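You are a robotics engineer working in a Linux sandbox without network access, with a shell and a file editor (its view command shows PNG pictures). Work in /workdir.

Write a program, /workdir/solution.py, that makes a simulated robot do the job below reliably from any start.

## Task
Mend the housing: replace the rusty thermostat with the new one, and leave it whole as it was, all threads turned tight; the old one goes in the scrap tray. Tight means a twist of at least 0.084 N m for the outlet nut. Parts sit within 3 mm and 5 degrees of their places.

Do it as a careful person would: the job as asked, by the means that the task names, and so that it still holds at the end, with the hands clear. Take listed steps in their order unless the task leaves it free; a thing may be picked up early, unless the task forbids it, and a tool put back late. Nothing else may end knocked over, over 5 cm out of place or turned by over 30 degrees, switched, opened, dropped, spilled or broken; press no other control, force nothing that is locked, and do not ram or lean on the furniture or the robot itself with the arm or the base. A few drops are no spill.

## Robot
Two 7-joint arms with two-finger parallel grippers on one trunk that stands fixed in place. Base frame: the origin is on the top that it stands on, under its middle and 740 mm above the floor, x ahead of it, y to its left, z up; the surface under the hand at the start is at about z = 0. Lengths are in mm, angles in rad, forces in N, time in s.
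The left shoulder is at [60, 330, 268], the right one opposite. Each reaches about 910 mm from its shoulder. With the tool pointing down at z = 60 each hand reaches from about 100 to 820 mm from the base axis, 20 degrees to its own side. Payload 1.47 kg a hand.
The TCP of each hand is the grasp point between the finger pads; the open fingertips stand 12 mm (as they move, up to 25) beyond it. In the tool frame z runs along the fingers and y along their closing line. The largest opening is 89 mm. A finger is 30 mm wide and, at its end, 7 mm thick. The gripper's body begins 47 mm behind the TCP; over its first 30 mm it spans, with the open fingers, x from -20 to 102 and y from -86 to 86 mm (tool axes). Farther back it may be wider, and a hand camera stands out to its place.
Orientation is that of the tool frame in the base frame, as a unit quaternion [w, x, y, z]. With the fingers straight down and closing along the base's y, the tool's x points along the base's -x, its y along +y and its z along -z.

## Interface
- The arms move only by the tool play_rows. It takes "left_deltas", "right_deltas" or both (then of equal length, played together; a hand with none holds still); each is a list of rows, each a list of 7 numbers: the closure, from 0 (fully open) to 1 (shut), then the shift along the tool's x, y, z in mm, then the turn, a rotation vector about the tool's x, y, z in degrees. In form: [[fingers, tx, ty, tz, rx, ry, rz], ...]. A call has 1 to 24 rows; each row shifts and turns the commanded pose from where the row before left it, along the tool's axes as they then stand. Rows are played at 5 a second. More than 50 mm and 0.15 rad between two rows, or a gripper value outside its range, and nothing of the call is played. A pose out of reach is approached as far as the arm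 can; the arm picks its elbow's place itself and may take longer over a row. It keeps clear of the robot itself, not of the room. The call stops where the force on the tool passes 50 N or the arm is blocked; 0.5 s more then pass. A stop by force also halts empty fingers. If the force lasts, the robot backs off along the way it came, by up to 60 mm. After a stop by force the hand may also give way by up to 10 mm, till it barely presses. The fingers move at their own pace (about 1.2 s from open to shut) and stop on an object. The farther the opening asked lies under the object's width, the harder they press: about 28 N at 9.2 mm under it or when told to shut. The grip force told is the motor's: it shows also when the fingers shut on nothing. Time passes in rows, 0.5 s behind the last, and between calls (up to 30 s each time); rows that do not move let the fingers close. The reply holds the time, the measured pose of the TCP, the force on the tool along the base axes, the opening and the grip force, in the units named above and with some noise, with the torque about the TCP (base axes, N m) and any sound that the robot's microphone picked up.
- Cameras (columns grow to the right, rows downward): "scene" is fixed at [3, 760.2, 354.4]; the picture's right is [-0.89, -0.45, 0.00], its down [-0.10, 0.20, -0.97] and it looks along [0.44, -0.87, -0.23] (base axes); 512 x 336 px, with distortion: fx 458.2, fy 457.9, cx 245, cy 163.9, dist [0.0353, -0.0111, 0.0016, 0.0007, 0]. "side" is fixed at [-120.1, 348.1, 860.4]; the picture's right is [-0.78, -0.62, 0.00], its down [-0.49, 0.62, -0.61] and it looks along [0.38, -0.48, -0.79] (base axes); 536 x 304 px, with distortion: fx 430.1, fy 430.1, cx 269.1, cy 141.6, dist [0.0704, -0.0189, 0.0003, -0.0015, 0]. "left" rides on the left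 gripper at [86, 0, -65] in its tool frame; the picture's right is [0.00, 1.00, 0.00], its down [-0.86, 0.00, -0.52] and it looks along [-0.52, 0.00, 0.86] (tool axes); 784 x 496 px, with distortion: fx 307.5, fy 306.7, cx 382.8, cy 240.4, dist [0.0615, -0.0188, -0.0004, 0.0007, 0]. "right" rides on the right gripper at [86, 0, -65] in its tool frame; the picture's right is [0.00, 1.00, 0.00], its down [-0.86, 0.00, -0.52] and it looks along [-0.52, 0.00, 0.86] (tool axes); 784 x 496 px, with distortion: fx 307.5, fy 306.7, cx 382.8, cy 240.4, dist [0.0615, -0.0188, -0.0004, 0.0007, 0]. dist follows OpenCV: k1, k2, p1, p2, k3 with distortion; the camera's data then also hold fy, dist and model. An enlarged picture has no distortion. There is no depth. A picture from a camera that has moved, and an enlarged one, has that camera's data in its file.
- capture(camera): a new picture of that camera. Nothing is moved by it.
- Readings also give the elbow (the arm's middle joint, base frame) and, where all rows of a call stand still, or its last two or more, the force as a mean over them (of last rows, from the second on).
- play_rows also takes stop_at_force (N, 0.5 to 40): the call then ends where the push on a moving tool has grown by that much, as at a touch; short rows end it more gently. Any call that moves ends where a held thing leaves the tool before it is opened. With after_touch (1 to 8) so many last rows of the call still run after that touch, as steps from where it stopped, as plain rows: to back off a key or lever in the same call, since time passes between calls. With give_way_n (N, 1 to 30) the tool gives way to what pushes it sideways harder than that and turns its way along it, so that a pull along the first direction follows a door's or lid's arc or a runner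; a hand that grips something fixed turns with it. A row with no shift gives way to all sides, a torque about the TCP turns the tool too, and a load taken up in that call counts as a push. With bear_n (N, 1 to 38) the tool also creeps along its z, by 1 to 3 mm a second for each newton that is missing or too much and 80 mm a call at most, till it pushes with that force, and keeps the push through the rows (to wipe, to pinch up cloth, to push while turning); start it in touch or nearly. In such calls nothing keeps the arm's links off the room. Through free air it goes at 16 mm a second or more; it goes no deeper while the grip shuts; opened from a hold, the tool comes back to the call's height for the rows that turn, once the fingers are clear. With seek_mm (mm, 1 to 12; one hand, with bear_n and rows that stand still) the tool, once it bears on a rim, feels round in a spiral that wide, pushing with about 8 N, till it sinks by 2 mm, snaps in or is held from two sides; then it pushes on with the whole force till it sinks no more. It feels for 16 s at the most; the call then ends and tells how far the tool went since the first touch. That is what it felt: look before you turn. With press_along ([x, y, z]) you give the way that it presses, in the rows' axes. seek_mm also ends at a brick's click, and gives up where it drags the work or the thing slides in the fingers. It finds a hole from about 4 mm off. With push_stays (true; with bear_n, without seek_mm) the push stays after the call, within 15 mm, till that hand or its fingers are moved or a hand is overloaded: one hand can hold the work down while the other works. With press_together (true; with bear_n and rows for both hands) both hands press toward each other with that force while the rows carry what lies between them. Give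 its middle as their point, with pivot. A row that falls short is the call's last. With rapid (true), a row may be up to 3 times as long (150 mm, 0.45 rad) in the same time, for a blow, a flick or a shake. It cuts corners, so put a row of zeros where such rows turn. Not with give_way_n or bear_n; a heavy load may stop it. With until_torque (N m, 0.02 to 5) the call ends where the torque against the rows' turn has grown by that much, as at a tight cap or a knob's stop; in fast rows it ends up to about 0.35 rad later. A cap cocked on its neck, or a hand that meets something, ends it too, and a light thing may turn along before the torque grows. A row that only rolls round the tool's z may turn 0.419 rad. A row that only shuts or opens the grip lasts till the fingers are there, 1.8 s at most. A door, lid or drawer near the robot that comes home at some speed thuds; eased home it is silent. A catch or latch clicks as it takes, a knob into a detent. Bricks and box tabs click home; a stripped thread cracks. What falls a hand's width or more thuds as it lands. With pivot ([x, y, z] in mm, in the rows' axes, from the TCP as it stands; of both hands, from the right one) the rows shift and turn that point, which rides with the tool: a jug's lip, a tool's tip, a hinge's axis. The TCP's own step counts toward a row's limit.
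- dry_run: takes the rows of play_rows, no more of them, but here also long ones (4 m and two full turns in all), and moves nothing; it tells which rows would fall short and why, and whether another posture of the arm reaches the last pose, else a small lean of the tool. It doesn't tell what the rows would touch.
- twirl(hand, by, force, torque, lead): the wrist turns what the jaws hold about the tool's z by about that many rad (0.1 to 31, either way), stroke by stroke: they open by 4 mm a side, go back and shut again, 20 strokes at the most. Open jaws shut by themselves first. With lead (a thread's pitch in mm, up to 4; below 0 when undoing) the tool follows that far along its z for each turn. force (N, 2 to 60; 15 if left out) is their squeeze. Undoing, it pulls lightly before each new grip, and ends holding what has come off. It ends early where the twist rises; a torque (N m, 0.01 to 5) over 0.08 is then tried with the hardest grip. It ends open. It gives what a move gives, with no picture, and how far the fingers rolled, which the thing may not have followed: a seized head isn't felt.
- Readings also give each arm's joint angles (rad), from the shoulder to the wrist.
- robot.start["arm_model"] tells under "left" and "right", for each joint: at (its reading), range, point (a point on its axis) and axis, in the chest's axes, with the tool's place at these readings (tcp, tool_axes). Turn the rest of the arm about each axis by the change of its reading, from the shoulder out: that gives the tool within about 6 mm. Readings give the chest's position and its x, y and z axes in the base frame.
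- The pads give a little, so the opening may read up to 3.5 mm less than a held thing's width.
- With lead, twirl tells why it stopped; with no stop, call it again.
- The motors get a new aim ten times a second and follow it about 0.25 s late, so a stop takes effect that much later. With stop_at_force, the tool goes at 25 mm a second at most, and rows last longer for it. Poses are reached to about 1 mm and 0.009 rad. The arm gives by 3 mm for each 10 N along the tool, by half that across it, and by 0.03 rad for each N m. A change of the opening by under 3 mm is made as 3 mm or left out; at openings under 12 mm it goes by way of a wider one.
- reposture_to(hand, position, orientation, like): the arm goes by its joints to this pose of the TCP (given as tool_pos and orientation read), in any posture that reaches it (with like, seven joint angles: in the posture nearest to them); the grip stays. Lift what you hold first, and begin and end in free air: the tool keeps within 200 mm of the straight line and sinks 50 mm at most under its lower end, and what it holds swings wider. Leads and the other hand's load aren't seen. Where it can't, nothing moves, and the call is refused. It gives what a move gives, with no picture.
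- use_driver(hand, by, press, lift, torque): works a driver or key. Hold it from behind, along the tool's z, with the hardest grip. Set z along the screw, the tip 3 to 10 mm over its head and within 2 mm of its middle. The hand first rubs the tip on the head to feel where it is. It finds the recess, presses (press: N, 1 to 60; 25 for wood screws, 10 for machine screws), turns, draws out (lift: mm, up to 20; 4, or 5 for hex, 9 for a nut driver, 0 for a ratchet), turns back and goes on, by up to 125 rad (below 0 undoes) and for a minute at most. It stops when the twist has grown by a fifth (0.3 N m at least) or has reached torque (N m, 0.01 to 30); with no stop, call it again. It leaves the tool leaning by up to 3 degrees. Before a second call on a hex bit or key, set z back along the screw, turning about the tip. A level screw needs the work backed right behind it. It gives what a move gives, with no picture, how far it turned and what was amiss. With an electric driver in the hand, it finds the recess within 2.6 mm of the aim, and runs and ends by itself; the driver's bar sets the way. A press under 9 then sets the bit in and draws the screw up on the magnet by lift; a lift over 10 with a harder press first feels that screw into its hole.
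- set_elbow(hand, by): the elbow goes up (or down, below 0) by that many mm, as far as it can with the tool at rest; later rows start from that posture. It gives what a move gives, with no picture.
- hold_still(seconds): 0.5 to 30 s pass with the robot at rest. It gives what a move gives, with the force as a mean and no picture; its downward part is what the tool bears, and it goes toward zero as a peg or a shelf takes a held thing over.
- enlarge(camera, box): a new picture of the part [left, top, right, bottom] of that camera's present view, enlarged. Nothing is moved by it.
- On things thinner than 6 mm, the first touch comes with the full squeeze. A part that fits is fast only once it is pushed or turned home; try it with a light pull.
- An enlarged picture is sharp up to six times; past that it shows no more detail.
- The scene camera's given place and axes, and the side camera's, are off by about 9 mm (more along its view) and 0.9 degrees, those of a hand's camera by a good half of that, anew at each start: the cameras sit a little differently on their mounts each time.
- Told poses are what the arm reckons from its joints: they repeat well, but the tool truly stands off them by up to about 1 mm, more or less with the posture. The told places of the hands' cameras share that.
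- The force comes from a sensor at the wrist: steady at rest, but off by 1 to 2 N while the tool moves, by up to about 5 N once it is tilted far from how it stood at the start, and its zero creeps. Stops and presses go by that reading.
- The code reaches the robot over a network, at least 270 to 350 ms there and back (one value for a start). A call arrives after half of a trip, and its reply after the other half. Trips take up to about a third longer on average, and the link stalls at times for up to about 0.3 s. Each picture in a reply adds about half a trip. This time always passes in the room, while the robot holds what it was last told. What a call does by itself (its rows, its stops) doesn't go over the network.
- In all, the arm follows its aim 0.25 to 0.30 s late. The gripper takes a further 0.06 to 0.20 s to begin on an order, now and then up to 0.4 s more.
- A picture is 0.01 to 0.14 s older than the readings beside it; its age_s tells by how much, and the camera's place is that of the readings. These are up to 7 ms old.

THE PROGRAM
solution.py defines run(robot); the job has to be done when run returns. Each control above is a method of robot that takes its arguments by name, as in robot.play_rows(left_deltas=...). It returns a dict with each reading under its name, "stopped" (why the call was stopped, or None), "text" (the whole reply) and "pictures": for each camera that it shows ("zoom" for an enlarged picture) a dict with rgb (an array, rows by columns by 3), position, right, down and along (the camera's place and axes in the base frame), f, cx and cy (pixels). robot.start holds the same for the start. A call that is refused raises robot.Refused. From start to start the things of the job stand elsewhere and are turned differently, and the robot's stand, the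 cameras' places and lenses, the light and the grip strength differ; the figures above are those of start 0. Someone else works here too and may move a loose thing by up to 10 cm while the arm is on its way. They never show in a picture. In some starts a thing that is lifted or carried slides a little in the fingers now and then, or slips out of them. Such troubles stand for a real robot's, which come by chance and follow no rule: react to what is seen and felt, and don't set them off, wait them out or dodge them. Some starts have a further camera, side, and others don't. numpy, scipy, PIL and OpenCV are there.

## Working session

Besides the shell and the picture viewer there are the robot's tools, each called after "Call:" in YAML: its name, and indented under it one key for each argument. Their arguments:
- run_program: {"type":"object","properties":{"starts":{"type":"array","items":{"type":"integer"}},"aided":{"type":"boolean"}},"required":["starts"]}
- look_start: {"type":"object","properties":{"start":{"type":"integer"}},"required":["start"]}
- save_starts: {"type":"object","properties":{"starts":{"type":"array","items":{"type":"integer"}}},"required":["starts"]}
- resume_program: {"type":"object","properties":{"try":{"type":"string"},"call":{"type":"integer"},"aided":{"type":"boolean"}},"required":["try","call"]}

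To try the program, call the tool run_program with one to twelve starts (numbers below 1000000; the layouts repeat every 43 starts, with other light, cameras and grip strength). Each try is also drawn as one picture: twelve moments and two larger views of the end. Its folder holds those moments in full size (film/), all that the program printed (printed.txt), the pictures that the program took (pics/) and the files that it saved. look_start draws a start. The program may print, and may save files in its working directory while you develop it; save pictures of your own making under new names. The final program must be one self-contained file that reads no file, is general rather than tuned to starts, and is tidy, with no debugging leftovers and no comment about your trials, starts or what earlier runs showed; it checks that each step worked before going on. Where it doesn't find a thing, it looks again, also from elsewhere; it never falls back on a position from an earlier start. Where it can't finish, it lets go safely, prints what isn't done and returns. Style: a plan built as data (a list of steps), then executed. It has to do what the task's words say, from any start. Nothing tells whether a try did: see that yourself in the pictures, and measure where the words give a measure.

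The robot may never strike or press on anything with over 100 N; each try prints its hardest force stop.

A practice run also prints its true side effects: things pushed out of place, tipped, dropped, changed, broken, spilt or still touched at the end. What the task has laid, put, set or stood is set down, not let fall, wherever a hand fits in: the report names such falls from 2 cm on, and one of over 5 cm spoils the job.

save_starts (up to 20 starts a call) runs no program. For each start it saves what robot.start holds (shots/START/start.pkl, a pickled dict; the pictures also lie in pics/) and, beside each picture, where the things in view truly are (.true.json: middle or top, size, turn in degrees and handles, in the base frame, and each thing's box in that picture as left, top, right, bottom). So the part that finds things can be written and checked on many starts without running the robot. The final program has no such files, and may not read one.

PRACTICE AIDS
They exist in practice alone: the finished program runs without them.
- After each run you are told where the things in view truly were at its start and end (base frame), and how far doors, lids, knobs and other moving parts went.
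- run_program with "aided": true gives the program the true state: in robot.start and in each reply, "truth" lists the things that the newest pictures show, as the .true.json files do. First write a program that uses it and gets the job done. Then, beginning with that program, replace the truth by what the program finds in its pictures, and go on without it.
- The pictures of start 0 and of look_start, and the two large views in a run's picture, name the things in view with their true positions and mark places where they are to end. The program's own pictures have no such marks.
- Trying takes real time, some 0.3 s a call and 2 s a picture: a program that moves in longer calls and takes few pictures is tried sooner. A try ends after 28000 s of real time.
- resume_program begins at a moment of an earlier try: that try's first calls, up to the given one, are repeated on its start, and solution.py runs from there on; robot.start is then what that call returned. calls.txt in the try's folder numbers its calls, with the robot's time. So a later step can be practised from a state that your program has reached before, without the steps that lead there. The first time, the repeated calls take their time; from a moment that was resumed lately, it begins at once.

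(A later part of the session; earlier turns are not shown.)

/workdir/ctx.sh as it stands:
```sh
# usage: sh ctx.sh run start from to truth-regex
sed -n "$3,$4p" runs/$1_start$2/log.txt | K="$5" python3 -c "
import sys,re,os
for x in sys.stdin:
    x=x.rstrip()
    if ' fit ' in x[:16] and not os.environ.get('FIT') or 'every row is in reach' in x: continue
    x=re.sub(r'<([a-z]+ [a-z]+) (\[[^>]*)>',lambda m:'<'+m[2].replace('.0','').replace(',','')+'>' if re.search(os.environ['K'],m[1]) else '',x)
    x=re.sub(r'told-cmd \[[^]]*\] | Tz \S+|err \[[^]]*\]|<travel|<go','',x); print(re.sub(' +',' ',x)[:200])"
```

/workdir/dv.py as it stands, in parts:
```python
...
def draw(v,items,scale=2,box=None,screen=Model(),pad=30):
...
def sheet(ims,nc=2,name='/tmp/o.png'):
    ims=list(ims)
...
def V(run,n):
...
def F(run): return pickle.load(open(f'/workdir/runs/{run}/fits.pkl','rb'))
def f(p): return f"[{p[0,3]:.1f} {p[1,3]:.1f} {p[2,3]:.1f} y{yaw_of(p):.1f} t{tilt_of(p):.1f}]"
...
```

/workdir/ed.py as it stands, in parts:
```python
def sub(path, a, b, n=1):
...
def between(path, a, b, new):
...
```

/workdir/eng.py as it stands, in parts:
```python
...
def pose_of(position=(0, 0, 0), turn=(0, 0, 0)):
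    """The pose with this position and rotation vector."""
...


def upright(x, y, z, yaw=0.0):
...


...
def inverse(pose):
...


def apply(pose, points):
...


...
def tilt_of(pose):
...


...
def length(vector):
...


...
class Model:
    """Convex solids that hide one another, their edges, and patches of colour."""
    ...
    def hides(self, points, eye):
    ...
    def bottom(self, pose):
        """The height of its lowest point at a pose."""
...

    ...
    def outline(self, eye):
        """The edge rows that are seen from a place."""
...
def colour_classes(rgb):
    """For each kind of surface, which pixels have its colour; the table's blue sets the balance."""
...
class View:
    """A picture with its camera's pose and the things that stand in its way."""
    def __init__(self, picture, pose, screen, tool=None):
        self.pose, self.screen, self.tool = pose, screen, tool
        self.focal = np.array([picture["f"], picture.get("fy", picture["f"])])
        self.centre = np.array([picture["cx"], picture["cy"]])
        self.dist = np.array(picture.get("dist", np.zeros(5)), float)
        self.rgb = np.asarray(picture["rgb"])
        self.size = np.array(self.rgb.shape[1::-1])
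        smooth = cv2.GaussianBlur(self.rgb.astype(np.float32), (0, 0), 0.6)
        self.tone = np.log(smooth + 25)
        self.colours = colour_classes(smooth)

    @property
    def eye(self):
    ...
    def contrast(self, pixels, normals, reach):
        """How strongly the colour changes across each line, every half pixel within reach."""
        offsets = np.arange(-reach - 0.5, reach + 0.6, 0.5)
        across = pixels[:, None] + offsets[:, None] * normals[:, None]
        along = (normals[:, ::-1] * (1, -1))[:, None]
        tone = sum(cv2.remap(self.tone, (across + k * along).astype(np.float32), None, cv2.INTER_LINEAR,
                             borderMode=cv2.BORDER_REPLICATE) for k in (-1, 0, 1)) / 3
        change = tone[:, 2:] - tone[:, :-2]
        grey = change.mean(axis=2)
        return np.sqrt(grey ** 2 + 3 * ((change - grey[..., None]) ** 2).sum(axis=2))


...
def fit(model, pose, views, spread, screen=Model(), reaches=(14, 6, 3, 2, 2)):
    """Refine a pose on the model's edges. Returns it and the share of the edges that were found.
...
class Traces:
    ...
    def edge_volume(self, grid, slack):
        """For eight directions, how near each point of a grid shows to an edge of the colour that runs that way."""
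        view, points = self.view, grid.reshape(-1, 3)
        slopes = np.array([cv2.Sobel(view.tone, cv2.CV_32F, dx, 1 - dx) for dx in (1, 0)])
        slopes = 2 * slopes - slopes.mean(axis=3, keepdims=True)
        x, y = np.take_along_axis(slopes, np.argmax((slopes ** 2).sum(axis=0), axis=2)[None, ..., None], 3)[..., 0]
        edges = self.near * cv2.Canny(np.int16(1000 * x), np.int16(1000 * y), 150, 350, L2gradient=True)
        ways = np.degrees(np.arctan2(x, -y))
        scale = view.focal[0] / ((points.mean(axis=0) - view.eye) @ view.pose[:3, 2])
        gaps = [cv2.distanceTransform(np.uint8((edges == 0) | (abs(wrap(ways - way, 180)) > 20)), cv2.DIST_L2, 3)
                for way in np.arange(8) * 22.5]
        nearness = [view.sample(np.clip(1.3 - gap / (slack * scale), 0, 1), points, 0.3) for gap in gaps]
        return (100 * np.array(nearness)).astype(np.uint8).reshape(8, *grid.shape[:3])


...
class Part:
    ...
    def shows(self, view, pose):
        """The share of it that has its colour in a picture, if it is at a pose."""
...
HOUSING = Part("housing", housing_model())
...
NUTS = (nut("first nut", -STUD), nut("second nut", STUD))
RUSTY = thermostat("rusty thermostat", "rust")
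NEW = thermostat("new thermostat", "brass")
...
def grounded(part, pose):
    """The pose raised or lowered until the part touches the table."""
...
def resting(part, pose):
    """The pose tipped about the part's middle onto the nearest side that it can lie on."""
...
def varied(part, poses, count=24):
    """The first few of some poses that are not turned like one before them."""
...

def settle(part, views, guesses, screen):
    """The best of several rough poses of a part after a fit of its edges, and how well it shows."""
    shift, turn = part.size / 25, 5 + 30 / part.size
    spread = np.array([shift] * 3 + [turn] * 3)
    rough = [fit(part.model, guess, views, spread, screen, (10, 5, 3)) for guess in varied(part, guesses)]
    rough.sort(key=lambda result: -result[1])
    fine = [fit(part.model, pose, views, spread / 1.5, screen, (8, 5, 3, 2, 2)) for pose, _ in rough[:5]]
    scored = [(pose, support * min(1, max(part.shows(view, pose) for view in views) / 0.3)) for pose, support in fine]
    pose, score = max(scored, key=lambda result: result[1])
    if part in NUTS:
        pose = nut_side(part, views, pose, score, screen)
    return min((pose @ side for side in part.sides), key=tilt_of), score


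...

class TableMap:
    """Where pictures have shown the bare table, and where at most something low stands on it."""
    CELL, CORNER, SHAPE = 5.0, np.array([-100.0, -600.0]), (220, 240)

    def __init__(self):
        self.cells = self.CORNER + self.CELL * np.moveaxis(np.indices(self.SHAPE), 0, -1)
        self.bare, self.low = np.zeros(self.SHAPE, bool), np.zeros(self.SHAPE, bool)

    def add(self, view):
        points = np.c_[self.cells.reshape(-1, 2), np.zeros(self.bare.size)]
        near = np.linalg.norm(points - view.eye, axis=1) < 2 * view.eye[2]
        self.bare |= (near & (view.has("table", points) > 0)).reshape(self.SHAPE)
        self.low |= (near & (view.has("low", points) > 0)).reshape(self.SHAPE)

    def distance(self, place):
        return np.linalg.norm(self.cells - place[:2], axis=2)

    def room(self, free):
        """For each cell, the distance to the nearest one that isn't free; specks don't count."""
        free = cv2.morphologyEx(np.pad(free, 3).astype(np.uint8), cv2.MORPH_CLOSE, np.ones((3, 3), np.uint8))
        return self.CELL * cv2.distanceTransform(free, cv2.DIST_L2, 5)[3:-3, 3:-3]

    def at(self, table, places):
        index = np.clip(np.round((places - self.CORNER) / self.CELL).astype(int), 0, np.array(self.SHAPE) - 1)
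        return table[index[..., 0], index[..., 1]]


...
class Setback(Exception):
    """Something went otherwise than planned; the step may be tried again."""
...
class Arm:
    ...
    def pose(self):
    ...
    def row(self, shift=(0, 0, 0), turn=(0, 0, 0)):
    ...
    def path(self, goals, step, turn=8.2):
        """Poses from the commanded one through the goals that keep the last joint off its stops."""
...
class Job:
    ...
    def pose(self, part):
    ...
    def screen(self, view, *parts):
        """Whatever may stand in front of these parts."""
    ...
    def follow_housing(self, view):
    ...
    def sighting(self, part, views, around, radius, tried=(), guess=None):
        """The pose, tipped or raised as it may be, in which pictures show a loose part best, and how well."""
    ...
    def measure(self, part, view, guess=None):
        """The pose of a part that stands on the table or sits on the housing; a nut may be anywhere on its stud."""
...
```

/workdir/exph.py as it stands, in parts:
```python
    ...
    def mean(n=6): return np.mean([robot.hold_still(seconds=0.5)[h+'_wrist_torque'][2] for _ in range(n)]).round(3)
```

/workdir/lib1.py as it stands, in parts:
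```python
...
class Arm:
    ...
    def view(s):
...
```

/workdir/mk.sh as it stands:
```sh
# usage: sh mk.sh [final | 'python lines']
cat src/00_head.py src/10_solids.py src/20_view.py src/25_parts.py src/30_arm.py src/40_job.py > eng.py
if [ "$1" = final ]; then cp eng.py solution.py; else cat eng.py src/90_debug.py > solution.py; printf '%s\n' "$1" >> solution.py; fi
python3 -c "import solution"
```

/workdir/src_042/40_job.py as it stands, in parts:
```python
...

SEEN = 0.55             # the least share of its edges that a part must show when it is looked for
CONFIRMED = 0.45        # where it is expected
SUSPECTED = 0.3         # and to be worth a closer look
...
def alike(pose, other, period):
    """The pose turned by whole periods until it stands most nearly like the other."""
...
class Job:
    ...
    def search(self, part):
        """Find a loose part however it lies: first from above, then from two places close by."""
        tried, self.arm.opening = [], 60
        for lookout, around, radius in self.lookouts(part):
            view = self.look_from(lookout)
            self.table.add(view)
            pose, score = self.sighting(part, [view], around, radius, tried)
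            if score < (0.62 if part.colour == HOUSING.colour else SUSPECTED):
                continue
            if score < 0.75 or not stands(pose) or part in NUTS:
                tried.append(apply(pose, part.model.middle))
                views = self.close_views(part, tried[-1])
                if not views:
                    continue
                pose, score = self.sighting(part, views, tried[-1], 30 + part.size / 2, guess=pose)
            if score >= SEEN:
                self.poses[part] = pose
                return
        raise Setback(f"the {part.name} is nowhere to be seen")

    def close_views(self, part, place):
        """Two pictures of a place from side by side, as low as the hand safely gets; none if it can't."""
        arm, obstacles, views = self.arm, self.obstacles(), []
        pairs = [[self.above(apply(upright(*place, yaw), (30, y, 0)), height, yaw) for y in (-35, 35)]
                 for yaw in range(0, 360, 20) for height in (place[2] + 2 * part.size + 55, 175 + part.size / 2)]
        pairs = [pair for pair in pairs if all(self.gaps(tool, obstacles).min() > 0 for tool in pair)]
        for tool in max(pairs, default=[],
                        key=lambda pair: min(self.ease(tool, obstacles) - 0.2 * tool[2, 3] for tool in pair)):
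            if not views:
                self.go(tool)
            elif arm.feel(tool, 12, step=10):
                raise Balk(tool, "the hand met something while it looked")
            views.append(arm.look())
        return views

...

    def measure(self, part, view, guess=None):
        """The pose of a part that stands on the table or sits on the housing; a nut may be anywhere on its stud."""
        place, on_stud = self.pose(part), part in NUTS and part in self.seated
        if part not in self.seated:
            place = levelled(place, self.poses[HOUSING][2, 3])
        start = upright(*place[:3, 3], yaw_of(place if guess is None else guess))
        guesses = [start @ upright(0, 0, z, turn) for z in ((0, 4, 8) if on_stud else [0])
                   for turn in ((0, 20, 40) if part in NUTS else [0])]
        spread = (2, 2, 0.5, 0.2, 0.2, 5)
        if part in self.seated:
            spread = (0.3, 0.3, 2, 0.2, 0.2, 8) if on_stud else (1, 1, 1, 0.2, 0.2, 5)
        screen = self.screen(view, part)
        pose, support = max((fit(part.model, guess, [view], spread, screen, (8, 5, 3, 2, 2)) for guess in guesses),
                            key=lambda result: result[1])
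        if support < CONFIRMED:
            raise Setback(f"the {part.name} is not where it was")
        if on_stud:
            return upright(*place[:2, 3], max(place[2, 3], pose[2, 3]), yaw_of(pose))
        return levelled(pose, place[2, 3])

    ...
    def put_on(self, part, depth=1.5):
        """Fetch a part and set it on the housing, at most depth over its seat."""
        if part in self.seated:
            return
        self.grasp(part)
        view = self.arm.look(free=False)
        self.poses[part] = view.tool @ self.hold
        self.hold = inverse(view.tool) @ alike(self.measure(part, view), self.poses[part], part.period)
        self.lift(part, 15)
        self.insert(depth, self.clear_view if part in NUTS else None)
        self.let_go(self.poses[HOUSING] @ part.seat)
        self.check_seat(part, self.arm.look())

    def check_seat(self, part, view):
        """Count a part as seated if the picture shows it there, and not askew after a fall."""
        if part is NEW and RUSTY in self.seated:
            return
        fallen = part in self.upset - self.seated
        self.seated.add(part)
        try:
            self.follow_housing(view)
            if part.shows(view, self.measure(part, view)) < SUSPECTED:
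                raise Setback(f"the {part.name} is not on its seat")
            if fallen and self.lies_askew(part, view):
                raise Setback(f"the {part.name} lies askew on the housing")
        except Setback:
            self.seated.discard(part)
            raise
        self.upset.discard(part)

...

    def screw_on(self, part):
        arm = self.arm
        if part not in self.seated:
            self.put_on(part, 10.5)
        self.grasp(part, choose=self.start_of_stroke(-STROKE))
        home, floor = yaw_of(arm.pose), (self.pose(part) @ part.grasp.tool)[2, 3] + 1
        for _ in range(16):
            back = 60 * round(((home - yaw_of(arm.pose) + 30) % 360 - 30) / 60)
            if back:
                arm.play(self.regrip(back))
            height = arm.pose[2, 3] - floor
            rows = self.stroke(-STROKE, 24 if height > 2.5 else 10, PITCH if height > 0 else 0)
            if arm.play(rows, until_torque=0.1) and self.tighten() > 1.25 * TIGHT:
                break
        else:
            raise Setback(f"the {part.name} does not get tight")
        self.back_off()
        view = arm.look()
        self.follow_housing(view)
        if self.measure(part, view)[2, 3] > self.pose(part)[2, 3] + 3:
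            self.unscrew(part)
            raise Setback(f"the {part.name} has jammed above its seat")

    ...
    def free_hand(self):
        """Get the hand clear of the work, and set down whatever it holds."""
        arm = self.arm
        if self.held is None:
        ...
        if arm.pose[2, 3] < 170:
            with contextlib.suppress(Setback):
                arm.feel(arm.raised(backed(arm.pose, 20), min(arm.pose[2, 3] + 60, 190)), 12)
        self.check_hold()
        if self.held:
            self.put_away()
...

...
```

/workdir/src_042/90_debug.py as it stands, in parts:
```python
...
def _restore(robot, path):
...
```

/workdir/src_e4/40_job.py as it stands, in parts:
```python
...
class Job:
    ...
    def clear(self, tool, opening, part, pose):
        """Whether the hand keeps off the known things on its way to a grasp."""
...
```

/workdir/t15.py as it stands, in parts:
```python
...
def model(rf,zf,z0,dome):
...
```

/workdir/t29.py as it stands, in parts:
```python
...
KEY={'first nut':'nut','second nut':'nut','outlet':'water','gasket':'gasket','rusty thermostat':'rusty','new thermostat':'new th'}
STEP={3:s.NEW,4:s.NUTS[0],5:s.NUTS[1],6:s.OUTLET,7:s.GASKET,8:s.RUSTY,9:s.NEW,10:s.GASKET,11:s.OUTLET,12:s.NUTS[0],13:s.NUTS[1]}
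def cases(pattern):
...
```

```bash
cd /workdir; cat > t50.py <<'EOF'
from t29 import *
import collections, random
View0=s.View
def make(sig,off):
    def contrast(self,pixels,normals,reach):
        offsets = np.arange(-reach - 0.5, reach + 0.6, 0.5)
        across = pixels[:, None] + offsets[:, None] * normals[:, None]
        along = (normals[:, ::-1] * (1, -1))[:, None]
        if not hasattr(self,'sm'): self.sm=cv2.GaussianBlur(self.rgb.astype(np.float32),(0,0),0.6); self.lv={}
        if (sig,off) not in self.lv: self.lv[sig,off]=cv2.GaussianBlur(self.sm,(0,0),sig)+off
        rm=lambda im,a: cv2.remap(im,a.astype(np.float32),None,cv2.INTER_LINEAR,borderMode=cv2.BORDER_REPLICATE)
        tone=sum(rm(self.sm,across+k*along) for k in (-1,0,1))/3
        change=(tone[:,2:]-tone[:,:-2])/rm(self.lv[sig,off],across[:,1:-1])
        grey = change.mean(axis=2)
        return np.sqrt(grey ** 2 + 3 * ((change - grey[..., None]) ** 2).sum(axis=2))
    return contrast
import eng
variants=[eng.View.contrast,make(1.5,25),make(3,25),make(6,25)]
ALL={p.name:p for p in (eng.HOUSING,*eng.NUTS,eng.OUTLET,eng.GASKET,eng.RUSTY,eng.NEW)}
res=collections.defaultdict(list); random.seed(0)
for d in sorted(glob.glob('runs/042_start*')+glob.glob('runs/038_start*')):
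    run=d[5:]; best={}
    for n,name,p,sup,p0 in F(run):
        if name in ALL and sup>0.42 and tilt_of(p)<2 and sup>best.get((n,name),(0,))[0]: best[n,name]=sup,p
    items=list(best.items()); random.shuffle(items); cnt=collections.Counter(); row=collections.defaultdict(list)
    for (n,name),(sup,p) in items:
        k=name.split()[-1]
        if cnt[k]>=(6 if k=='nut' else 3): continue
        v=V(run,n); T=[t for t in v.truth if 'centre' in t and KEY.get(name,'housing') in t['name'] and length(np.array(t['centre'][:2])-apply(p,ALL[name].model.middle)[:2])<4]
        if not T and v.truth: continue
        cnt[k]+=1; out=[]
        for c in variants:
            eng.View.contrast=c
            q,su=eng.fit(ALL[name].model,p,[v],(1,1,1,.2,.2,4),Model(),(3,2,2,2)); out.append((su,length(q[:2,3]-p[:2,3]),q[2,3]-p[2,3]))
        res[k].append(out); row[k].append([o[0] for o in out])
    print(run[4:],*[f"{k[:3]} {np.mean(r,axis=0).round(2)}" for k,r in sorted(row.items())],flush=True)
for k,r in res.items():
    r=np.array(r); print(k,len(r),'mean',r[:,:,0].mean(0),'p10',np.percentile(r[:,:,0],10,axis=0),'dxy',r[:,:,1].mean(0),'dz',r[:,:,2].mean(0))
EOF
time python3 t50.py
```

```text
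start115 gas [0.71 0.71 0.7  0.69] nut [0.73 0.74 0.75 0.74] out [0.75 0.76 0.76 0.75] the [0.72 0.75 0.76 0.75]
start20 gas [0.74 0.74 0.74 0.74] nut [0.77 0.79 0.79 0.78] out [0.87 0.87 0.86 0.86] the [0.83 0.83 0.83 0.83]
start31 gas [0.73 0.73 0.73 0.73] nut [0.84 0.84 0.84 0.83] out [0.92 0.92 0.92 0.92] the [0.88 0.88 0.87 0.86]
start50 gas [0.65 0.65 0.64 0.64] nut [0.85 0.85 0.85 0.83] out [0.9  0.91 0.9  0.89] the [0.84 0.85 0.84 0.82]
start53 gas [0.54 0.53 0.52 0.52] nut [0.86 0.88 0.86 0.86] out [0.86 0.86 0.86 0.85] the [0.85 0.84 0.83 0.82]
start7 gas [0.75 0.75 0.75 0.75] nut [0.88 0.89 0.88 0.87] out [0.91 0.91 0.91 0.9 ] the [0.89 0.88 0.87 0.87]
start73 gas [0.55 0.55 0.55 0.55] nut [0.8  0.81 0.81 0.8 ] out [0.86 0.86 0.86 0.85] the [0.87 0.88 0.87 0.85]
start90 gas [0.56 0.55 0.55 0.54] nut [0.79 0.81 0.83 0.84] out [0.85 0.85 0.85 0.85] the [0.74 0.74 0.76 0.75]
start215 gas [0.54 0.54 0.53 0.52] nut [0.82 0.85 0.86 0.86] out [0.85 0.86 0.86 0.85] the [0.8  0.8  0.81 0.81]
start217 gas [0.63 0.64 0.64 0.64] nut [0.79 0.79 0.78 0.78] out [0.83 0.84 0.84 0.83] the [0.89 0.89 0.9  0.89]
start220 gas [0.79 0.79 0.79 0.78] nut [0.87 0.86 0.85 0.84] out [0.87 0.87 0.86 0.86] the [0.83 0.84 0.82 0.81]
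start223 gas [0.55 0.55 0.56 0.56] nut [0.83 0.84 0.83 0.82] out [0.85 0.84 0.83 0.83] the [0.84 0.85 0.84 0.82]
start226 gas [0.67 0.67 0.67 0.67] nut [0.72 0.75 0.77 0.77] out [0.78 0.78 0.79 0.78] the [0.78 0.79 0.81 0.8 ]
start229 gas [0.61 0.61 0.61 0.62] nut [0.77 0.81 0.82 0.82] out [0.86 0.86 0.86 0.85] the [0.78 0.79 0.78 0.78]
start232 gas [0.54 0.54 0.55 0.55] nut [0.54 0.6  0.71 0.75] out [0.76 0.77 0.77 0.77] the [0.79 0.8  0.8  0.79]
start235 gas [0.57 0.57 0.57 0.56] nut [0.87 0.85 0.85 0.84] out [0.86 0.85 0.85 0.84] the [0.82 0.82 0.83 0.82]
start238 gas [0.69 0.69 0.69 0.69] nut [0.86 0.87 0.86 0.86] out [0.88 0.88 0.87 0.86] the [0.89 0.9  0.9  0.9 ]
start241 gas [0.68 0.68 0.69 0.69] nut [0.88 0.87 0.86 0.85] out [0.87 0.87 0.86 0.85] the [0.81 0.81 0.81 0.8 ]
start244 nut [0.53 0.54 0.56 0.57] the [0.94 0.95 0.96 0.95]
start246 gas [0.62 0.61 0.61 0.6 ] nut [0.75 0.76 0.76 0.76] out [0.8  0.81 0.81 0.8 ] the [0.78 0.8  0.8  0.79]
nut 120 mean [0.79 0.8  0.81 0.8 ] p10 [0.62 0.65 0.72 0.72] dxy [0.12 0.11 0.13 0.14] dz [-0.01  0.03  0.07  0.11]
outlet 57 mean [0.85 0.85 0.85 0.84] p10 [0.78 0.79 0.79 0.78] dxy [0.02 0.02 0.03 0.03] dz [0.01 0.02 0.03 0.03]
gasket 57 mean [0.64 0.64 0.64 0.63] p10 [0.43 0.43 0.43 0.43] dxy [0.06 0.07 0.08 0.08] dz [ 0.02 -0.   -0.01 -0.02]
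thermostat 58 mean [0.82 0.83 0.83 0.82] p10 [0.73 0.74 0.73 0.73] dxy [0.13 0.12 0.15 0.19] dz [0.21 0.21 0.18 0.16]
real	0m38.229s
user	0m37.511s
sys	0m0.552s
```

```bash
cd /workdir; cat > e.py <<'EOF'
from ed import *
sub('V','''        smooth = cv2.GaussianBlur(self.rgb.astype(np.float32), (0, 0), 0.6)
        self.tone = np.log(smooth + 25)
        self.colours = colour_classes(smooth)
''','''        self.tone = cv2.GaussianBlur(self.rgb.astype(np.float32), (0, 0), 0.6)
        self.brightness = cv2.GaussianBlur(self.tone, (0, 0), 4) + 25
        self.colours = colour_classes(self.tone)
''')
sub('V','''        tone = sum(cv2.remap(self.tone, (across + k * along).astype(np.float32), None, cv2.INTER_LINEAR,
                             borderMode=cv2.BORDER_REPLICATE) for k in (-1, 0, 1)) / 3
        change = tone[:, 2:] - tone[:, :-2]
''','''        read = functools.partial(cv2.remap, map2=None, interpolation=cv2.INTER_LINEAR, borderMode=cv2.BORDER_REPLICATE)
        tone = sum(read(self.tone, np.float32(across + k * along)) for k in (-1, 0, 1)) / 3
        change = (tone[:, 2:] - tone[:, :-2]) / read(self.brightness, np.float32(across[:, 1:-1]))
''')
sub('V','''cv2.Sobel(view.tone, cv2.CV_32F, dx, 1 - dx) for dx in (1, 0)])''','''cv2.Sobel(view.tone, cv2.CV_32F, dx, 1 - dx) for dx in (1, 0)]) / view.brightness''')
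EOF
python3 e.py && sh mk.sh '' ; FIT=1 sh ctx.sh 042 217 396 415 gasket | cut -c1-120; cat > t.py <<'EOF'
from t29 import *
ims=[]
for run,st,n,part in (('042_start217',10,196,s.GASKET),):
    j=s._restore(R,f'runs/{run}/state{st}.pkl'); v=V(run,n); j.seated.add(part)
    with contextlib.redirect_stdout(io.StringIO()):
        j.follow_housing(v); seat=j.pose(part); a=j.sighting(part,[v],seat[:3,3],40); b=s.settle(part,[v],[seat],j.screen(v,part)); m=j.measure(part,v); c=s.fit(part.model,m,[v],(1,1,1,.2,.2,5),j.screen(v,part),(3,2,2))
    print(run,part.name,f(a[0]),round(a[1],2),'seat',f(b[0]),round(b[1],2),f(c[0]),round(c[1],2)); ims+= [draw(v,[(part.model,a[0])]),draw(v,[(part.model,b[0])]),draw(v,[(part.model,c[0])])]
ims.append(draw(V(run,191),[(part.model,c[0])],box=[192,50,592,350]))
sheet(ims,2)
EOF
python3 t.py
```

```text
 516.0 #194 r feel<free_hand<recover [499.4 -20.5 188.2 y-90.2 t0.3] F [0.1, 0.1, -1.0] w 12.0 q3,7 -2 -55
 517.9 #195 r move<look_from<locate [499.8 30.1 205.0 y-90.2 t0.0] F [0.0, 0.1, -0.6] w 12.0 q3,7 -0 -50
 #196 look <[500 17 81] 2 30> 
 fit model [499.7 30.2 0.1 y-0.5 t0.1] sup 0.65 moved [-0.1 0.08 0.1 ]
 fit model [499.7 30.2 0.1 y-0.5 t0.1] sup 0.74 moved [ 0.02 -0. 0.1 ]
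 fit gasket [500.6 30.7 62.7 y-1.6 t0.1] sup 0.53 moved [0.94 0.44 0.59]
 fit gasket [501.1 29.5 58.5 y-1.6 t5.1] sup 0.42 moved [-0.08 -0.29 -0.83]
 fit gasket [494.7 4.3 38.9 y-81.2 t72.9] sup 0.59 moved [-0.87 1.41 -0.67]
 fit gasket [500.8 21.9 65.4 y-5.3 t23.1] sup 0.51 moved [1.72 0.5 1.81]
 fit gasket [487.7 -14.9 25.0 y145.4 t114.7] sup 0.44 moved [ 0.08 -0.91 0.35]
 fit gasket [479.0 -14.9 43.0 y86.2 t125.0] sup 0.48 moved [-1.22 1.07 -0.46]
 fit gasket [488.4 -10.5 28.2 y-121.9 t53.7] sup 0.34 moved [ 1.02 -0.45 0.35]
 fit gasket [492.7 6.1 57.4 y-75.1 t63.9] sup 0.26 moved [-0.72 0.29 -0.24]
 fit gasket [501.3 26.0 74.4 y-6.0 t26.1] sup 0.53 moved [-0.56 0.22 1.44]
 fit gasket [534.2 9.7 48.6 y-73.9 t105.9] sup 0.39 moved [ 0.03 -0.37 0.09]
 fit gasket [495.2 -1.4 40.7 y170.7 t63.7] sup 0.40 moved [-0.57 3.8 -2.03]
 fit gasket [484.5 -7.6 47.8 y125.4 t126.4] sup 0.50 moved [-2.36 3.25 -1.66]
done: put the gasket back
=== STEP 11 put the outlet back after call 196 t 517.9 cpu 54
 533.5 #197 r move<look_from<locate [501.4 -149.4 205.0 y-90.2 t0.0] F [0.0, -0.3, -0.4] w 52.1 q3,7 -6 -68
042_start217 gasket [455.2 -16.2 38.2 y66.6 t58.9] 0.63 seat [501.2 29.2 58.2 y-4.5 t2.3] 0.38 [500.6 30.5 62.6 y-1.7 t0.1] 0.51
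```

View /tmp/o.png

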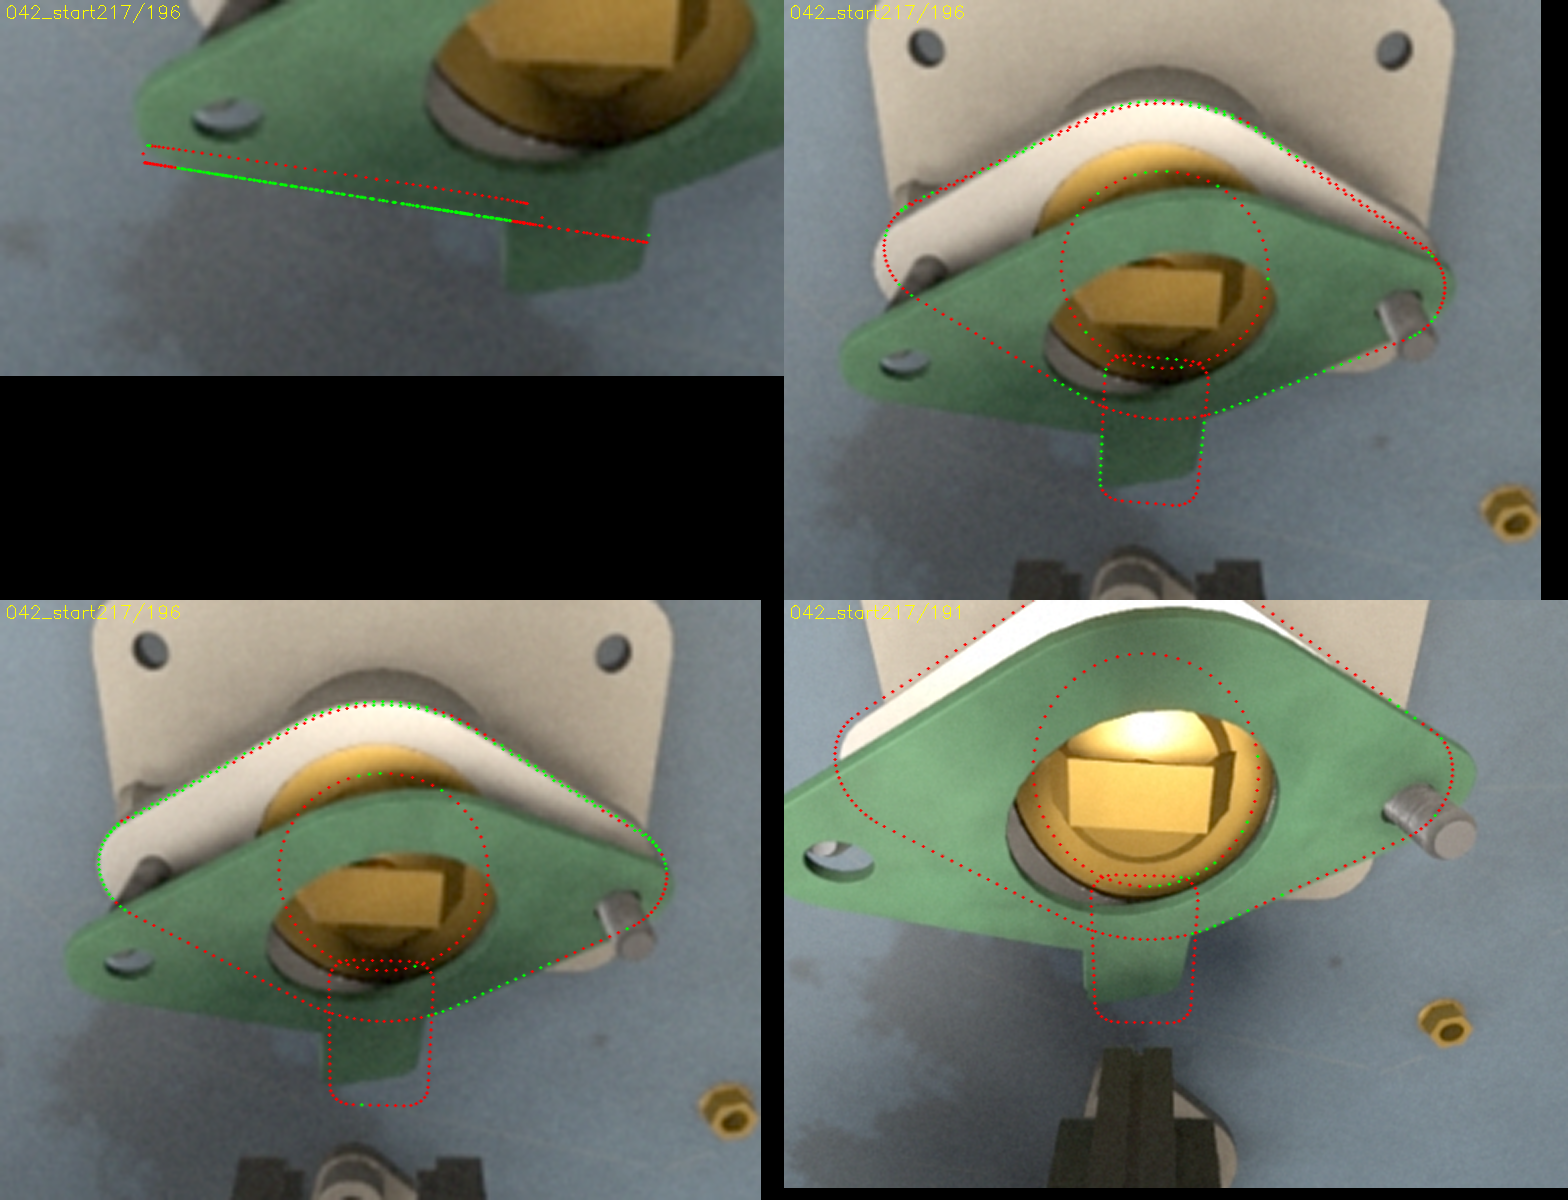

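```bash
cd /workdir; cat > t51.py <<'EOF'
from t29 import *
import os, collections
res=collections.defaultdict(list)
def chk(run,st,n,part,tag=''):
    j=s._restore(R,f'runs/{run}/state{st}.pkl'); j.seated.add(part); j.held=None; v=V(run,n); s._FITS.clear()
    with contextlib.redirect_stdout(io.StringIO()):
        try: j.follow_housing(v); s._FITS.clear(); p=j.measure(part,v)
        except s.Setback as e: print(e,file=sys.stderr); return
    sup=max(x[3] for x in s._FITS); res[part.name.split()[-1]+tag].append((round(sup,2),round(float(part.shows(v,p)),2)))
chk('041_start140',9,192,s.NEW,'BAD'); chk('042_start217',10,196,s.GASKET,'BAD'); chk('042_start223',9,174,s.NEW,'BAD'); chk('042_start235',9,326,s.NEW,'BAD')
for d in sorted(glob.glob('runs/038_start*')+glob.glob('runs/042_start*')):
    run=d[5:]; log=open(d+'/log.txt').read()
    steps={int(m[1]):int(m[2]) for m in re.finditer(r'=== STEP (\d+) .* after call (\d+)',log)}
    ns=sorted(int(os.path.basename(p)[1:-4]) for p in glob.glob(f'{d}/v*.pkl'))
    if 9 not in steps: continue
    for st,part in ((4,s.NUTS[0]),(5,s.NUTS[1]),(6,s.OUTLET),(7,s.GASKET)): chk(run,st,min(n for n in ns if n>steps[st]),part)
    chk(run,8,[n for n in ns if n>steps[8]][1],s.RUSTY,'R')
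    if 10 in steps: chk(run,10,max(n for n in ns if n<=steps[10]),s.NEW,'put')
    if 11 in steps: chk(run,11,max(n for n in ns if n<=steps[11]),s.GASKET,'put')
    if 12 in steps: chk(run,12,max(n for n in ns if n<=steps[12]),s.OUTLET,'put')
for k,r in res.items(): print(k,'sup',sorted(x[0] for x in r)[:8],'shows',sorted(x[1] for x in r)[:8])
EOF
time python3 t51.py
```

```text
thermostatBAD sup [0.48, 0.5, 0.51] shows [0.0, 0.0, 1.0]
gasketBAD sup [0.51] shows [0.56]
nut sup [0.71, 0.75, 0.75, 0.77, 0.78, 0.79, 0.79, 0.8] shows [0.58, 0.58, 0.58, 0.58, 0.58, 0.67, 0.67, 0.67]
outlet sup [0.62, 0.72, 0.73, 0.74, 0.76, 0.76, 0.78, 0.79] shows [0.94, 0.94, 1.0, 1.0, 1.0, 1.0, 1.0, 1.0]
gasket sup [0.72, 0.73, 0.73, 0.74, 0.75, 0.76, 0.76, 0.77] shows [0.88, 0.88, 0.88, 0.94, 0.94, 0.94, 0.94, 0.94]
thermostatR sup [0.61, 0.63, 0.67, 0.7, 0.71, 0.71, 0.73, 0.75] shows [1.0, 1.0, 1.0, 1.0, 1.0, 1.0, 1.0, 1.0]
thermostatput sup [0.8, 0.81, 0.83, 0.83, 0.85, 0.85, 0.86, 0.86] shows [1.0, 1.0, 1.0, 1.0, 1.0, 1.0, 1.0, 1.0]
gasketput sup [0.51, 0.65, 0.68, 0.68, 0.69, 0.71, 0.72, 0.73] shows [0.56, 0.88, 0.88, 0.88, 0.88, 0.88, 0.94, 0.94]
outletput sup [0.72, 0.73, 0.74, 0.77, 0.78, 0.8, 0.81, 0.81] shows [0.75, 1.0, 1.0, 1.0, 1.0, 1.0, 1.0, 1.0]
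real	0m42.783s
user	1m10.076s
sys	0m1.294s
```

```bash
cd /workdir; cat > e.py <<'EOF'
from ed import *
between('J','    def check_seat(self, part, view):','    def screw_on(self, part):','''    def check_seat(self, part, view):
        """Count a part as seated if the picture shows it there; one that has fallen there may lie askew."""
        if part is NEW and RUSTY in self.seated:
            return
        least = CLEAR if part in self.upset - self.seated else CONFIRMED
        self.seated.add(part)
        try:
            self.follow_housing(view)
            if part.shows(view, self.measure(part, view, least=least)) < SUSPECTED:
                raise Setback(f"the {part.name} is not on its seat")
        except Setback:
            self.seated.discard(part)
            raise
        self.upset.discard(part)

''')
sub('J','''SEEN = 0.55             # the least share of its edges that a part must show when it is looked for
''','''CLEAR = 0.62            # the least share of its edges that a part must show beyond doubt
SEEN = 0.55             # when it is looked for
''')
sub('J','def measure(self, part, view, guess=None):','def measure(self, part, view, guess=None, least=CONFIRMED):')
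sub('J','''        if support < CONFIRMED:
            raise Setback(f"the {part.name} is not where it was")
        if on_stud:''','''        if support < least:
            raise Setback(f"the {part.name} is not where it was")
        if on_stud:''')
sub('J','''        self.hold = inverse(view.tool) @ alike(self.measure(part, view), self.poses[part], part.period)
''','''        with contextlib.suppress(Setback):
            self.hold = inverse(view.tool) @ alike(self.measure(part, view), self.poses[part], part.period)
''')
sub('J','''            if score < (0.62 if part.colour == HOUSING.colour else SUSPECTED):''','''            if score < (CLEAR if part.colour == HOUSING.colour else SUSPECTED):''')
sub('J','''                if not views:
                    continue
                pose, score = self.sighting(part, views, tried[-1], 30 + part.size / 2, guess=pose)
            if score >= SEEN:
''','''                if views:
                    pose, score = self.sighting(part, views, tried[-1], 30 + part.size / 2, guess=pose)
                elif score < 0.7:
                    continue
            if score >= SEEN:
''')
sub('J','''(30, y, 0)), height, yaw) for y in (-35, 35)]
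                 for yaw in range(0, 360, 20) for height in (place[2] + 2 * part.size + 55, 175 + part.size / 2)]
''','''(x, y, 0)), height, yaw) for y in (-35, 35)]
                 for x in (30, -25) for yaw in range(0, 360, 20)
                 for height in (place[2] + 2 * part.size + 55, 175 + part.size / 2)]
''')
EOF
python3 e.py && sh mk.sh '' ; grep -n "def check_seat" -A22 src/40_job.py | tail -12; cat > t.py <<'EOF'
from t29 import *
ims=[]
for run,st,ns,part in (('042_start217',10,(196,191),s.GASKET),('042_start217',10,(196,),s.GASKET),('042_start217',10,(196,225),s.GASKET)):
    j=s._restore(R,f'runs/{run}/state{st}.pkl'); vs=[V(run,n) for n in ns]; s._FITS.clear()
    with contextlib.redirect_stdout(io.StringIO()):
        a=j.sighting(part,vs,np.array([500,20,80.]),60)
    print(run,part.name,f(a[0]),round(a[1],2)); ims+= [draw(vs[0],[(part.model,a[0])])]
sheet(ims,2)
EOF
python3 t.py
```

```text
768-            self.seated.discard(part)
769-            raise
770-        self.upset.discard(part)
771-
772-    def screw_on(self, part):
773-        arm = self.arm
774-        if part not in self.seated:
775-            self.put_on(part, 10.5)
776-        self.grasp(part, choose=self.start_of_stroke(-STROKE))
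777-        home, floor = yaw_of(arm.pose), (self.pose(part) @ part.grasp.tool)[2, 3] + 1
778-        for _ in range(16):
779-            back = 60 * round(((home - yaw_of(arm.pose) + 30) % 360 - 30) / 60)
042_start217 gasket [499.3 29.4 85.9 y-3.5 t29.2] 0.58
042_start217 gasket [497.1 25.6 75.8 y-1.0 t27.2] 0.56
042_start217 gasket [501.6 31.0 87.3 y-5.5 t28.8] 0.63
```

```bash
cd /workdir; cat > e.py <<'EOF'
from ed import *
between('P','def settle(part, views, guesses, screen):','class TableMap:','''def edges_shown(part, views, pose, screen=Model()):
    """How many of a part's edge points the views should show."""
    outlines = [apply(pose, part.model.outline(apply(inverse(pose), view.eye))[:, :3]) for view in views]
    return sum(np.count_nonzero(~screen.hides(points, view.eye)) for points, view in zip(outlines, views))


def settle(part, views, guesses, screen):
    """The best of several rough poses of a part after a fit of its edges, and how well it shows."""
    def score(pose, support):
        colour = max(part.shows(view, pose) for view in views)
        in_sight = edges_shown(part, views, pose, screen) / edges_shown(part, views, pose)
        return support * min(1, colour / 0.3) * min(1, in_sight / 0.5)

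    shift, turn = part.size / 25, 5 + 30 / part.size
    spread = np.array([shift] * 3 + [turn] * 3)
    rough = [fit(part.model, guess, views, spread, screen, (10, 5, 3)) for guess in varied(part, guesses)]
    rough.sort(key=lambda result: -result[1])
    fine = [fit(part.model, pose, views, spread / 1.5, screen, (8, 5, 3, 2, 2)) for pose, _ in rough[:5]]
    pose, best = max(((pose, score(pose, support)) for pose, support in fine), key=lambda result: result[1])
    if part in NUTS:
        pose = nut_side(part, views, pose, best, screen)
    return min((pose @ side for side in part.sides), key=tilt_of), best


def nut_side(part, views, pose, score, screen):
    """A nut looks much the same from either end and a little tilted: the pose that explains the most edges."""
    ends = [resting(part, pose) @ end for end in (np.eye(4), pose_of(2 * part.model.middle, (180, 0, 0)))]
    ends += [grounded(part, end) for end in ends if part.model.bottom(end) > 2]
    found = [fit(part.model, end @ upright(0, 0, 0, turn), views, (1, 1, 1, 0.1, 0.1, 8), screen, (5, 3, 2, 2))
             for end in ends for turn in (-20, 0, 20)]
    return max(found + [(pose, score - 0.15)],
               key=lambda result: edges_shown(part, views, result[0]) * (result[1] - 0.5))[0]


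''')
EOF
python3 e.py && sh mk.sh '' ; cat > t52.py <<'EOF'
from t29 import *
seen=set(); k=0
for pat in sys.argv[1:]:
  for run,st,far,close in cases(pat):
    part=STEP[st]
    if part not in s.NUTS: continue
    vs=[V(run,n) for n in close]; mid=(vs[0].tool[:3,3]+vs[1].tool[:3,3])/2
    T=[t for v in vs+[V(run,n) for n in far[-1:]] for t in v.truth if 'nut' in t['name'] and 'centre' in t]
    if not T: continue
    t=min(T,key=lambda t:length(np.array(t['centre'][:2])-mid[:2])); c=np.array(t['centre'],float)
    key=(run,tuple((c//8).astype(int)),close[0]//100)
    if length(c[:2]-mid[:2])>60 or key in seen or c[2]>70: continue
    seen.add(key)
    j=s._restore(R,f'runs/{run}/state{st}.pkl'); j.seated.discard(part); j.upset.add(part); t0=time.time()
    with contextlib.redirect_stdout(io.StringIO()): pose,sc=j.sighting(part,vs,c+(3,-3,0),35)
    print(run,close[0],'h',round(mid[2]),'true',c.astype(int),t['tilt'],t['yaw'],'|',pose is not None and f(pose),round(sc,2),'%.0fs'%(time.time()-t0),flush=True)
EOF
(python3 t52.py '042_*' > /tmp/a.txt 2>&1 &  python3 t52.py '041_*' > /tmp/b.txt 2>&1; wait; sleep 20); cat /tmp/a.txt /tmp/b.txt
```

```text
042_start215 271 h 180 true [335 -65   5] 0 -12.0 | [335.1 -65.9 0.4 y-15.7 t0.0] 0.83 11s
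042_start226 264 h 179 true [313 157   5] 0 167.0 | [313.0 156.8 0.6 y159.4 t0.0] 0.73 10s
042_start232 250 h 84 true [585 -36   5] 0 123.0 | [585.3 -34.4 -0.2 y-174.1 t0.0] 0.84 11s
042_start232 310 h 80 true [586 -37   5] 0 103.0 | [586.1 -35.7 0.6 y107.7 t0.0] 0.77 10s
042_start241 83 h 87 true [ 566 -105    5] 0 114.0 | [565.4 -104.8 0.3 y113.4 t0.0] 0.86 9s
042_start241 358 h 180 true [539  10   7] 90 156.0 | [536.5 5.7 6.7 y67.2 t90.0] 0.78 10s
042_start241 382 h 83 true [325 114   7] 90 -140.0 | [321.4 117.3 6.3 y129.9 t90.0] 0.83 10s
042_start241 408 h 81 true [306 -16   5] 0 20.0 | [306.0 -15.9 -0.1 y138.7 t0.0] 0.8 14s
042_start244 53 h 180 true [271 225   7] 90 -154.0 | [268.6 229.5 8.3 y116.8 t90.0] 0.76 9s
042_start244 79 h 79 true [361 121   5] 180 144.0 | [360.2 121.1 10.2 y50.1 t180.0] 0.78 14s
042_start244 155 h 180 true [296 186   5] 180 54.0 | [296.0 185.5 10.0 y-152.7 t180.0] 0.97 9s
042_start244 179 h 180 true [361 120   5] 180 -11.0 | [360.6 119.7 11.0 y-116.6 t180.0] 0.96 11s
042_start244 331 h 180 true [361 120   5] 180 -152.0 | [360.9 120.0 10.7 y73.8 t180.0] 1.0 7s
042_start244 381 h 79 true [318 234   5] 180 -142.0 | [317.7 233.6 9.9 y-111.6 t180.0] 0.74 7s
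042_start244 404 h 180 true [241 200   5] 180 -110.0 | [241.0 200.3 9.7 y-147.2 t180.0] 0.97 9s
042_start244 480 h 79 true [360 121   5] 180 171.0 | [359.7 120.5 10.3 y134.2 t180.0] 0.81 9s
042_start244 505 h 85 true [295 184   5] 180 144.0 | [293.9 183.7 9.7 y-5.9 t180.0] 0.77 10s
042_start244 534 h 84 true [361 120   5] 180 -101.0 | [360.3 120.1 10.2 y81.1 t180.0] 0.85 9s
042_start244 608 h 80 true [297 187   5] 180 -90.0 | [296.5 187.1 10.2 y38.2 t180.0] 0.75 9s
042_start244 631 h 180 true [361 121   5] 180 -85.0 | [360.2 120.7 9.8 y-151.9 t180.0] 1.0 12s
042_start246 387 h 180 true [370  88   7] 90 -29.0 | [367.8 83.3 7.2 y61.2 t90.0] 0.8 8s
042_start246 412 h 81 true [584 -35   7] 90 -120.0 | [579.8 -32.5 6.4 y150.8 t90.0] 0.74 13s
042_start246 440 h 81 true [324 115   5] 0 -80.0 | [324.4 114.8 0.1 y-138.7 t0.0] 0.87 6s
041_start130 49 h 80 true [536 -80   5] 0 -44.0 | [536.0 -79.9 -0.1 y73.0 t0.0] 0.85 11s
041_start142 85 h 180 true [265   4  16] 0 96.0 | [265.6 3.7 10.9 y-86.3 t0.0] 0.93 9s
041_start142 114 h 180 true [265   5  16] 0 97.0 | [266.2 4.8 11.7 y94.0 t0.0] 0.94 8s
041_start142 178 h 82 true [370  31   5] 0 13.0 | [370.7 30.9 0.4 y-163.5 t0.0] 0.91 13s
041_start156 45 h 180 true [354   4   5] 0 -145.0 | [354.6 3.6 0.6 y29.6 t0.0] 0.86 7s
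041_start156 82 h 86 true [315  96   5] 0 -164.0 | [315.9 95.6 0.1 y-103.7 t0.0] 0.86 9s
041_start156 327 h 180 true [349  42   7] 90 144.0 | [347.3 36.5 7.2 y58.9 t90.0] 0.77 10s
041_start156 352 h 83 true [324 -54   7] 90 -44.0 | [323.1 -60.0 6.5 y-104.7 t90.0] 0.76 10s
041_start156 376 h 85 true [300  20   7] 90 -64.0 | [303.2 24.0 6.7 y54.9 t90.0] 0.74 9s
041_start156 403 h 81 true [590 -23   5] 0 122.0 | [590.1 -24.5 0.3 y-178.3 t0.0] 0.88 7s
041_start158 57 h 82 true [295 185   5] 0 103.0 | [295.7 184.2 -0.1 y-16.9 t0.0] 0.88 12s
041_start176 96 h 84 true [ 436 -196    5] 0 -135.0 | [434.8 -194.6 0.5 y-134.7 t0.0] 0.93 8s
041_start176 414 h 180 true [678  10   5] 0 -79.0 | [676.2 11.1 1.1 y-136.9 t0.0] 0.9 13s
041_start178 83 h 180 true [304  14   5] 180 138.0 | [303.7 13.5 10.5 y-12.6 t180.0] 1.0 9s
041_start178 107 h 80 true [365  61   5] 180 61.0 | [364.7 60.8 9.5 y112.8 t180.0] 0.85 8s
041_start178 152 h 81 true [367  41   5] 180 2.0 | [366.6 40.5 9.1 y53.0 t180.0] 0.86 12s
041_start178 178 h 84 true [ 390 -198    5] 180 156.0 | [390.2 -198.2 10.2 y147.7 t180.0] 0.73 10s
041_start178 210 h 80 true [ 390 -198    5] 180 156.0 | [390.0 -198.0 9.9 y32.7 t180.0] 0.79 13s
041_start178 227 h 80 true [ 381 -289    5] 180 153.0 | [380.9 -289.2 9.9 y-148.6 t180.0] 0.8 8s
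041_start186 56 h 180 true [265 196   5] 0 121.0 | [264.8 194.6 0.2 y179.5 t0.0] 0.95 13s
041_start186 284 h 180 true [242 128   5] 0 -28.0 | [241.7 127.4 -0.0 y148.5 t0.0] 0.91 9s
041_start186 321 h 180 true [240 201   5] 0 -142.0 | [239.8 199.8 0.2 y103.1 t0.0] 0.9 13s
```

```bash
cd /workdir; cat > t.py <<'EOF'
from t29 import *
run='042_start244'; part=s.NUTS[0]; ims=[]
j=s._restore(R,f'runs/{run}/state4.pkl'); j.seated.discard(part); j.upset.add(part)
vs=[V(run,n) for n in (53,55)]
with contextlib.redirect_stdout(io.StringIO()): pose,sc=j.sighting(part,vs,np.array([271,225,7.]),35)
flip=pose@s.pose_of(2*part.model.middle,(180,0,0))
for views in (vs,[V(run,61)]):
  for p in (pose,flip):
    with contextlib.redirect_stdout(io.StringIO()): q,su=max((s.fit(part.model,p@s.upright(0,0,0,t),views,(1,1,1,.1,.1,8),reaches=(5,3,2,2)) for t in (-20,0,20)),key=lambda r:r[1])
    print(f(q),su,s.edges_shown(part,views,q)); ims+=[draw(v,[(part.model,q)],pad=10) for v in views]
sheet(ims,3)
EOF
python3 t.py
```

```text
[268.6 229.5 8.2 y-62.5 t90.0] 0.7702899453827095 178
[273.2 220.0 7.8 y114.2 t90.0] 0.7217478353067086 122
[268.8 228.6 7.4 y-64.7 t90.0] 0.49353765888913237 89
[273.4 219.4 7.3 y118.6 t90.0] 0.8002478246024501 57
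```

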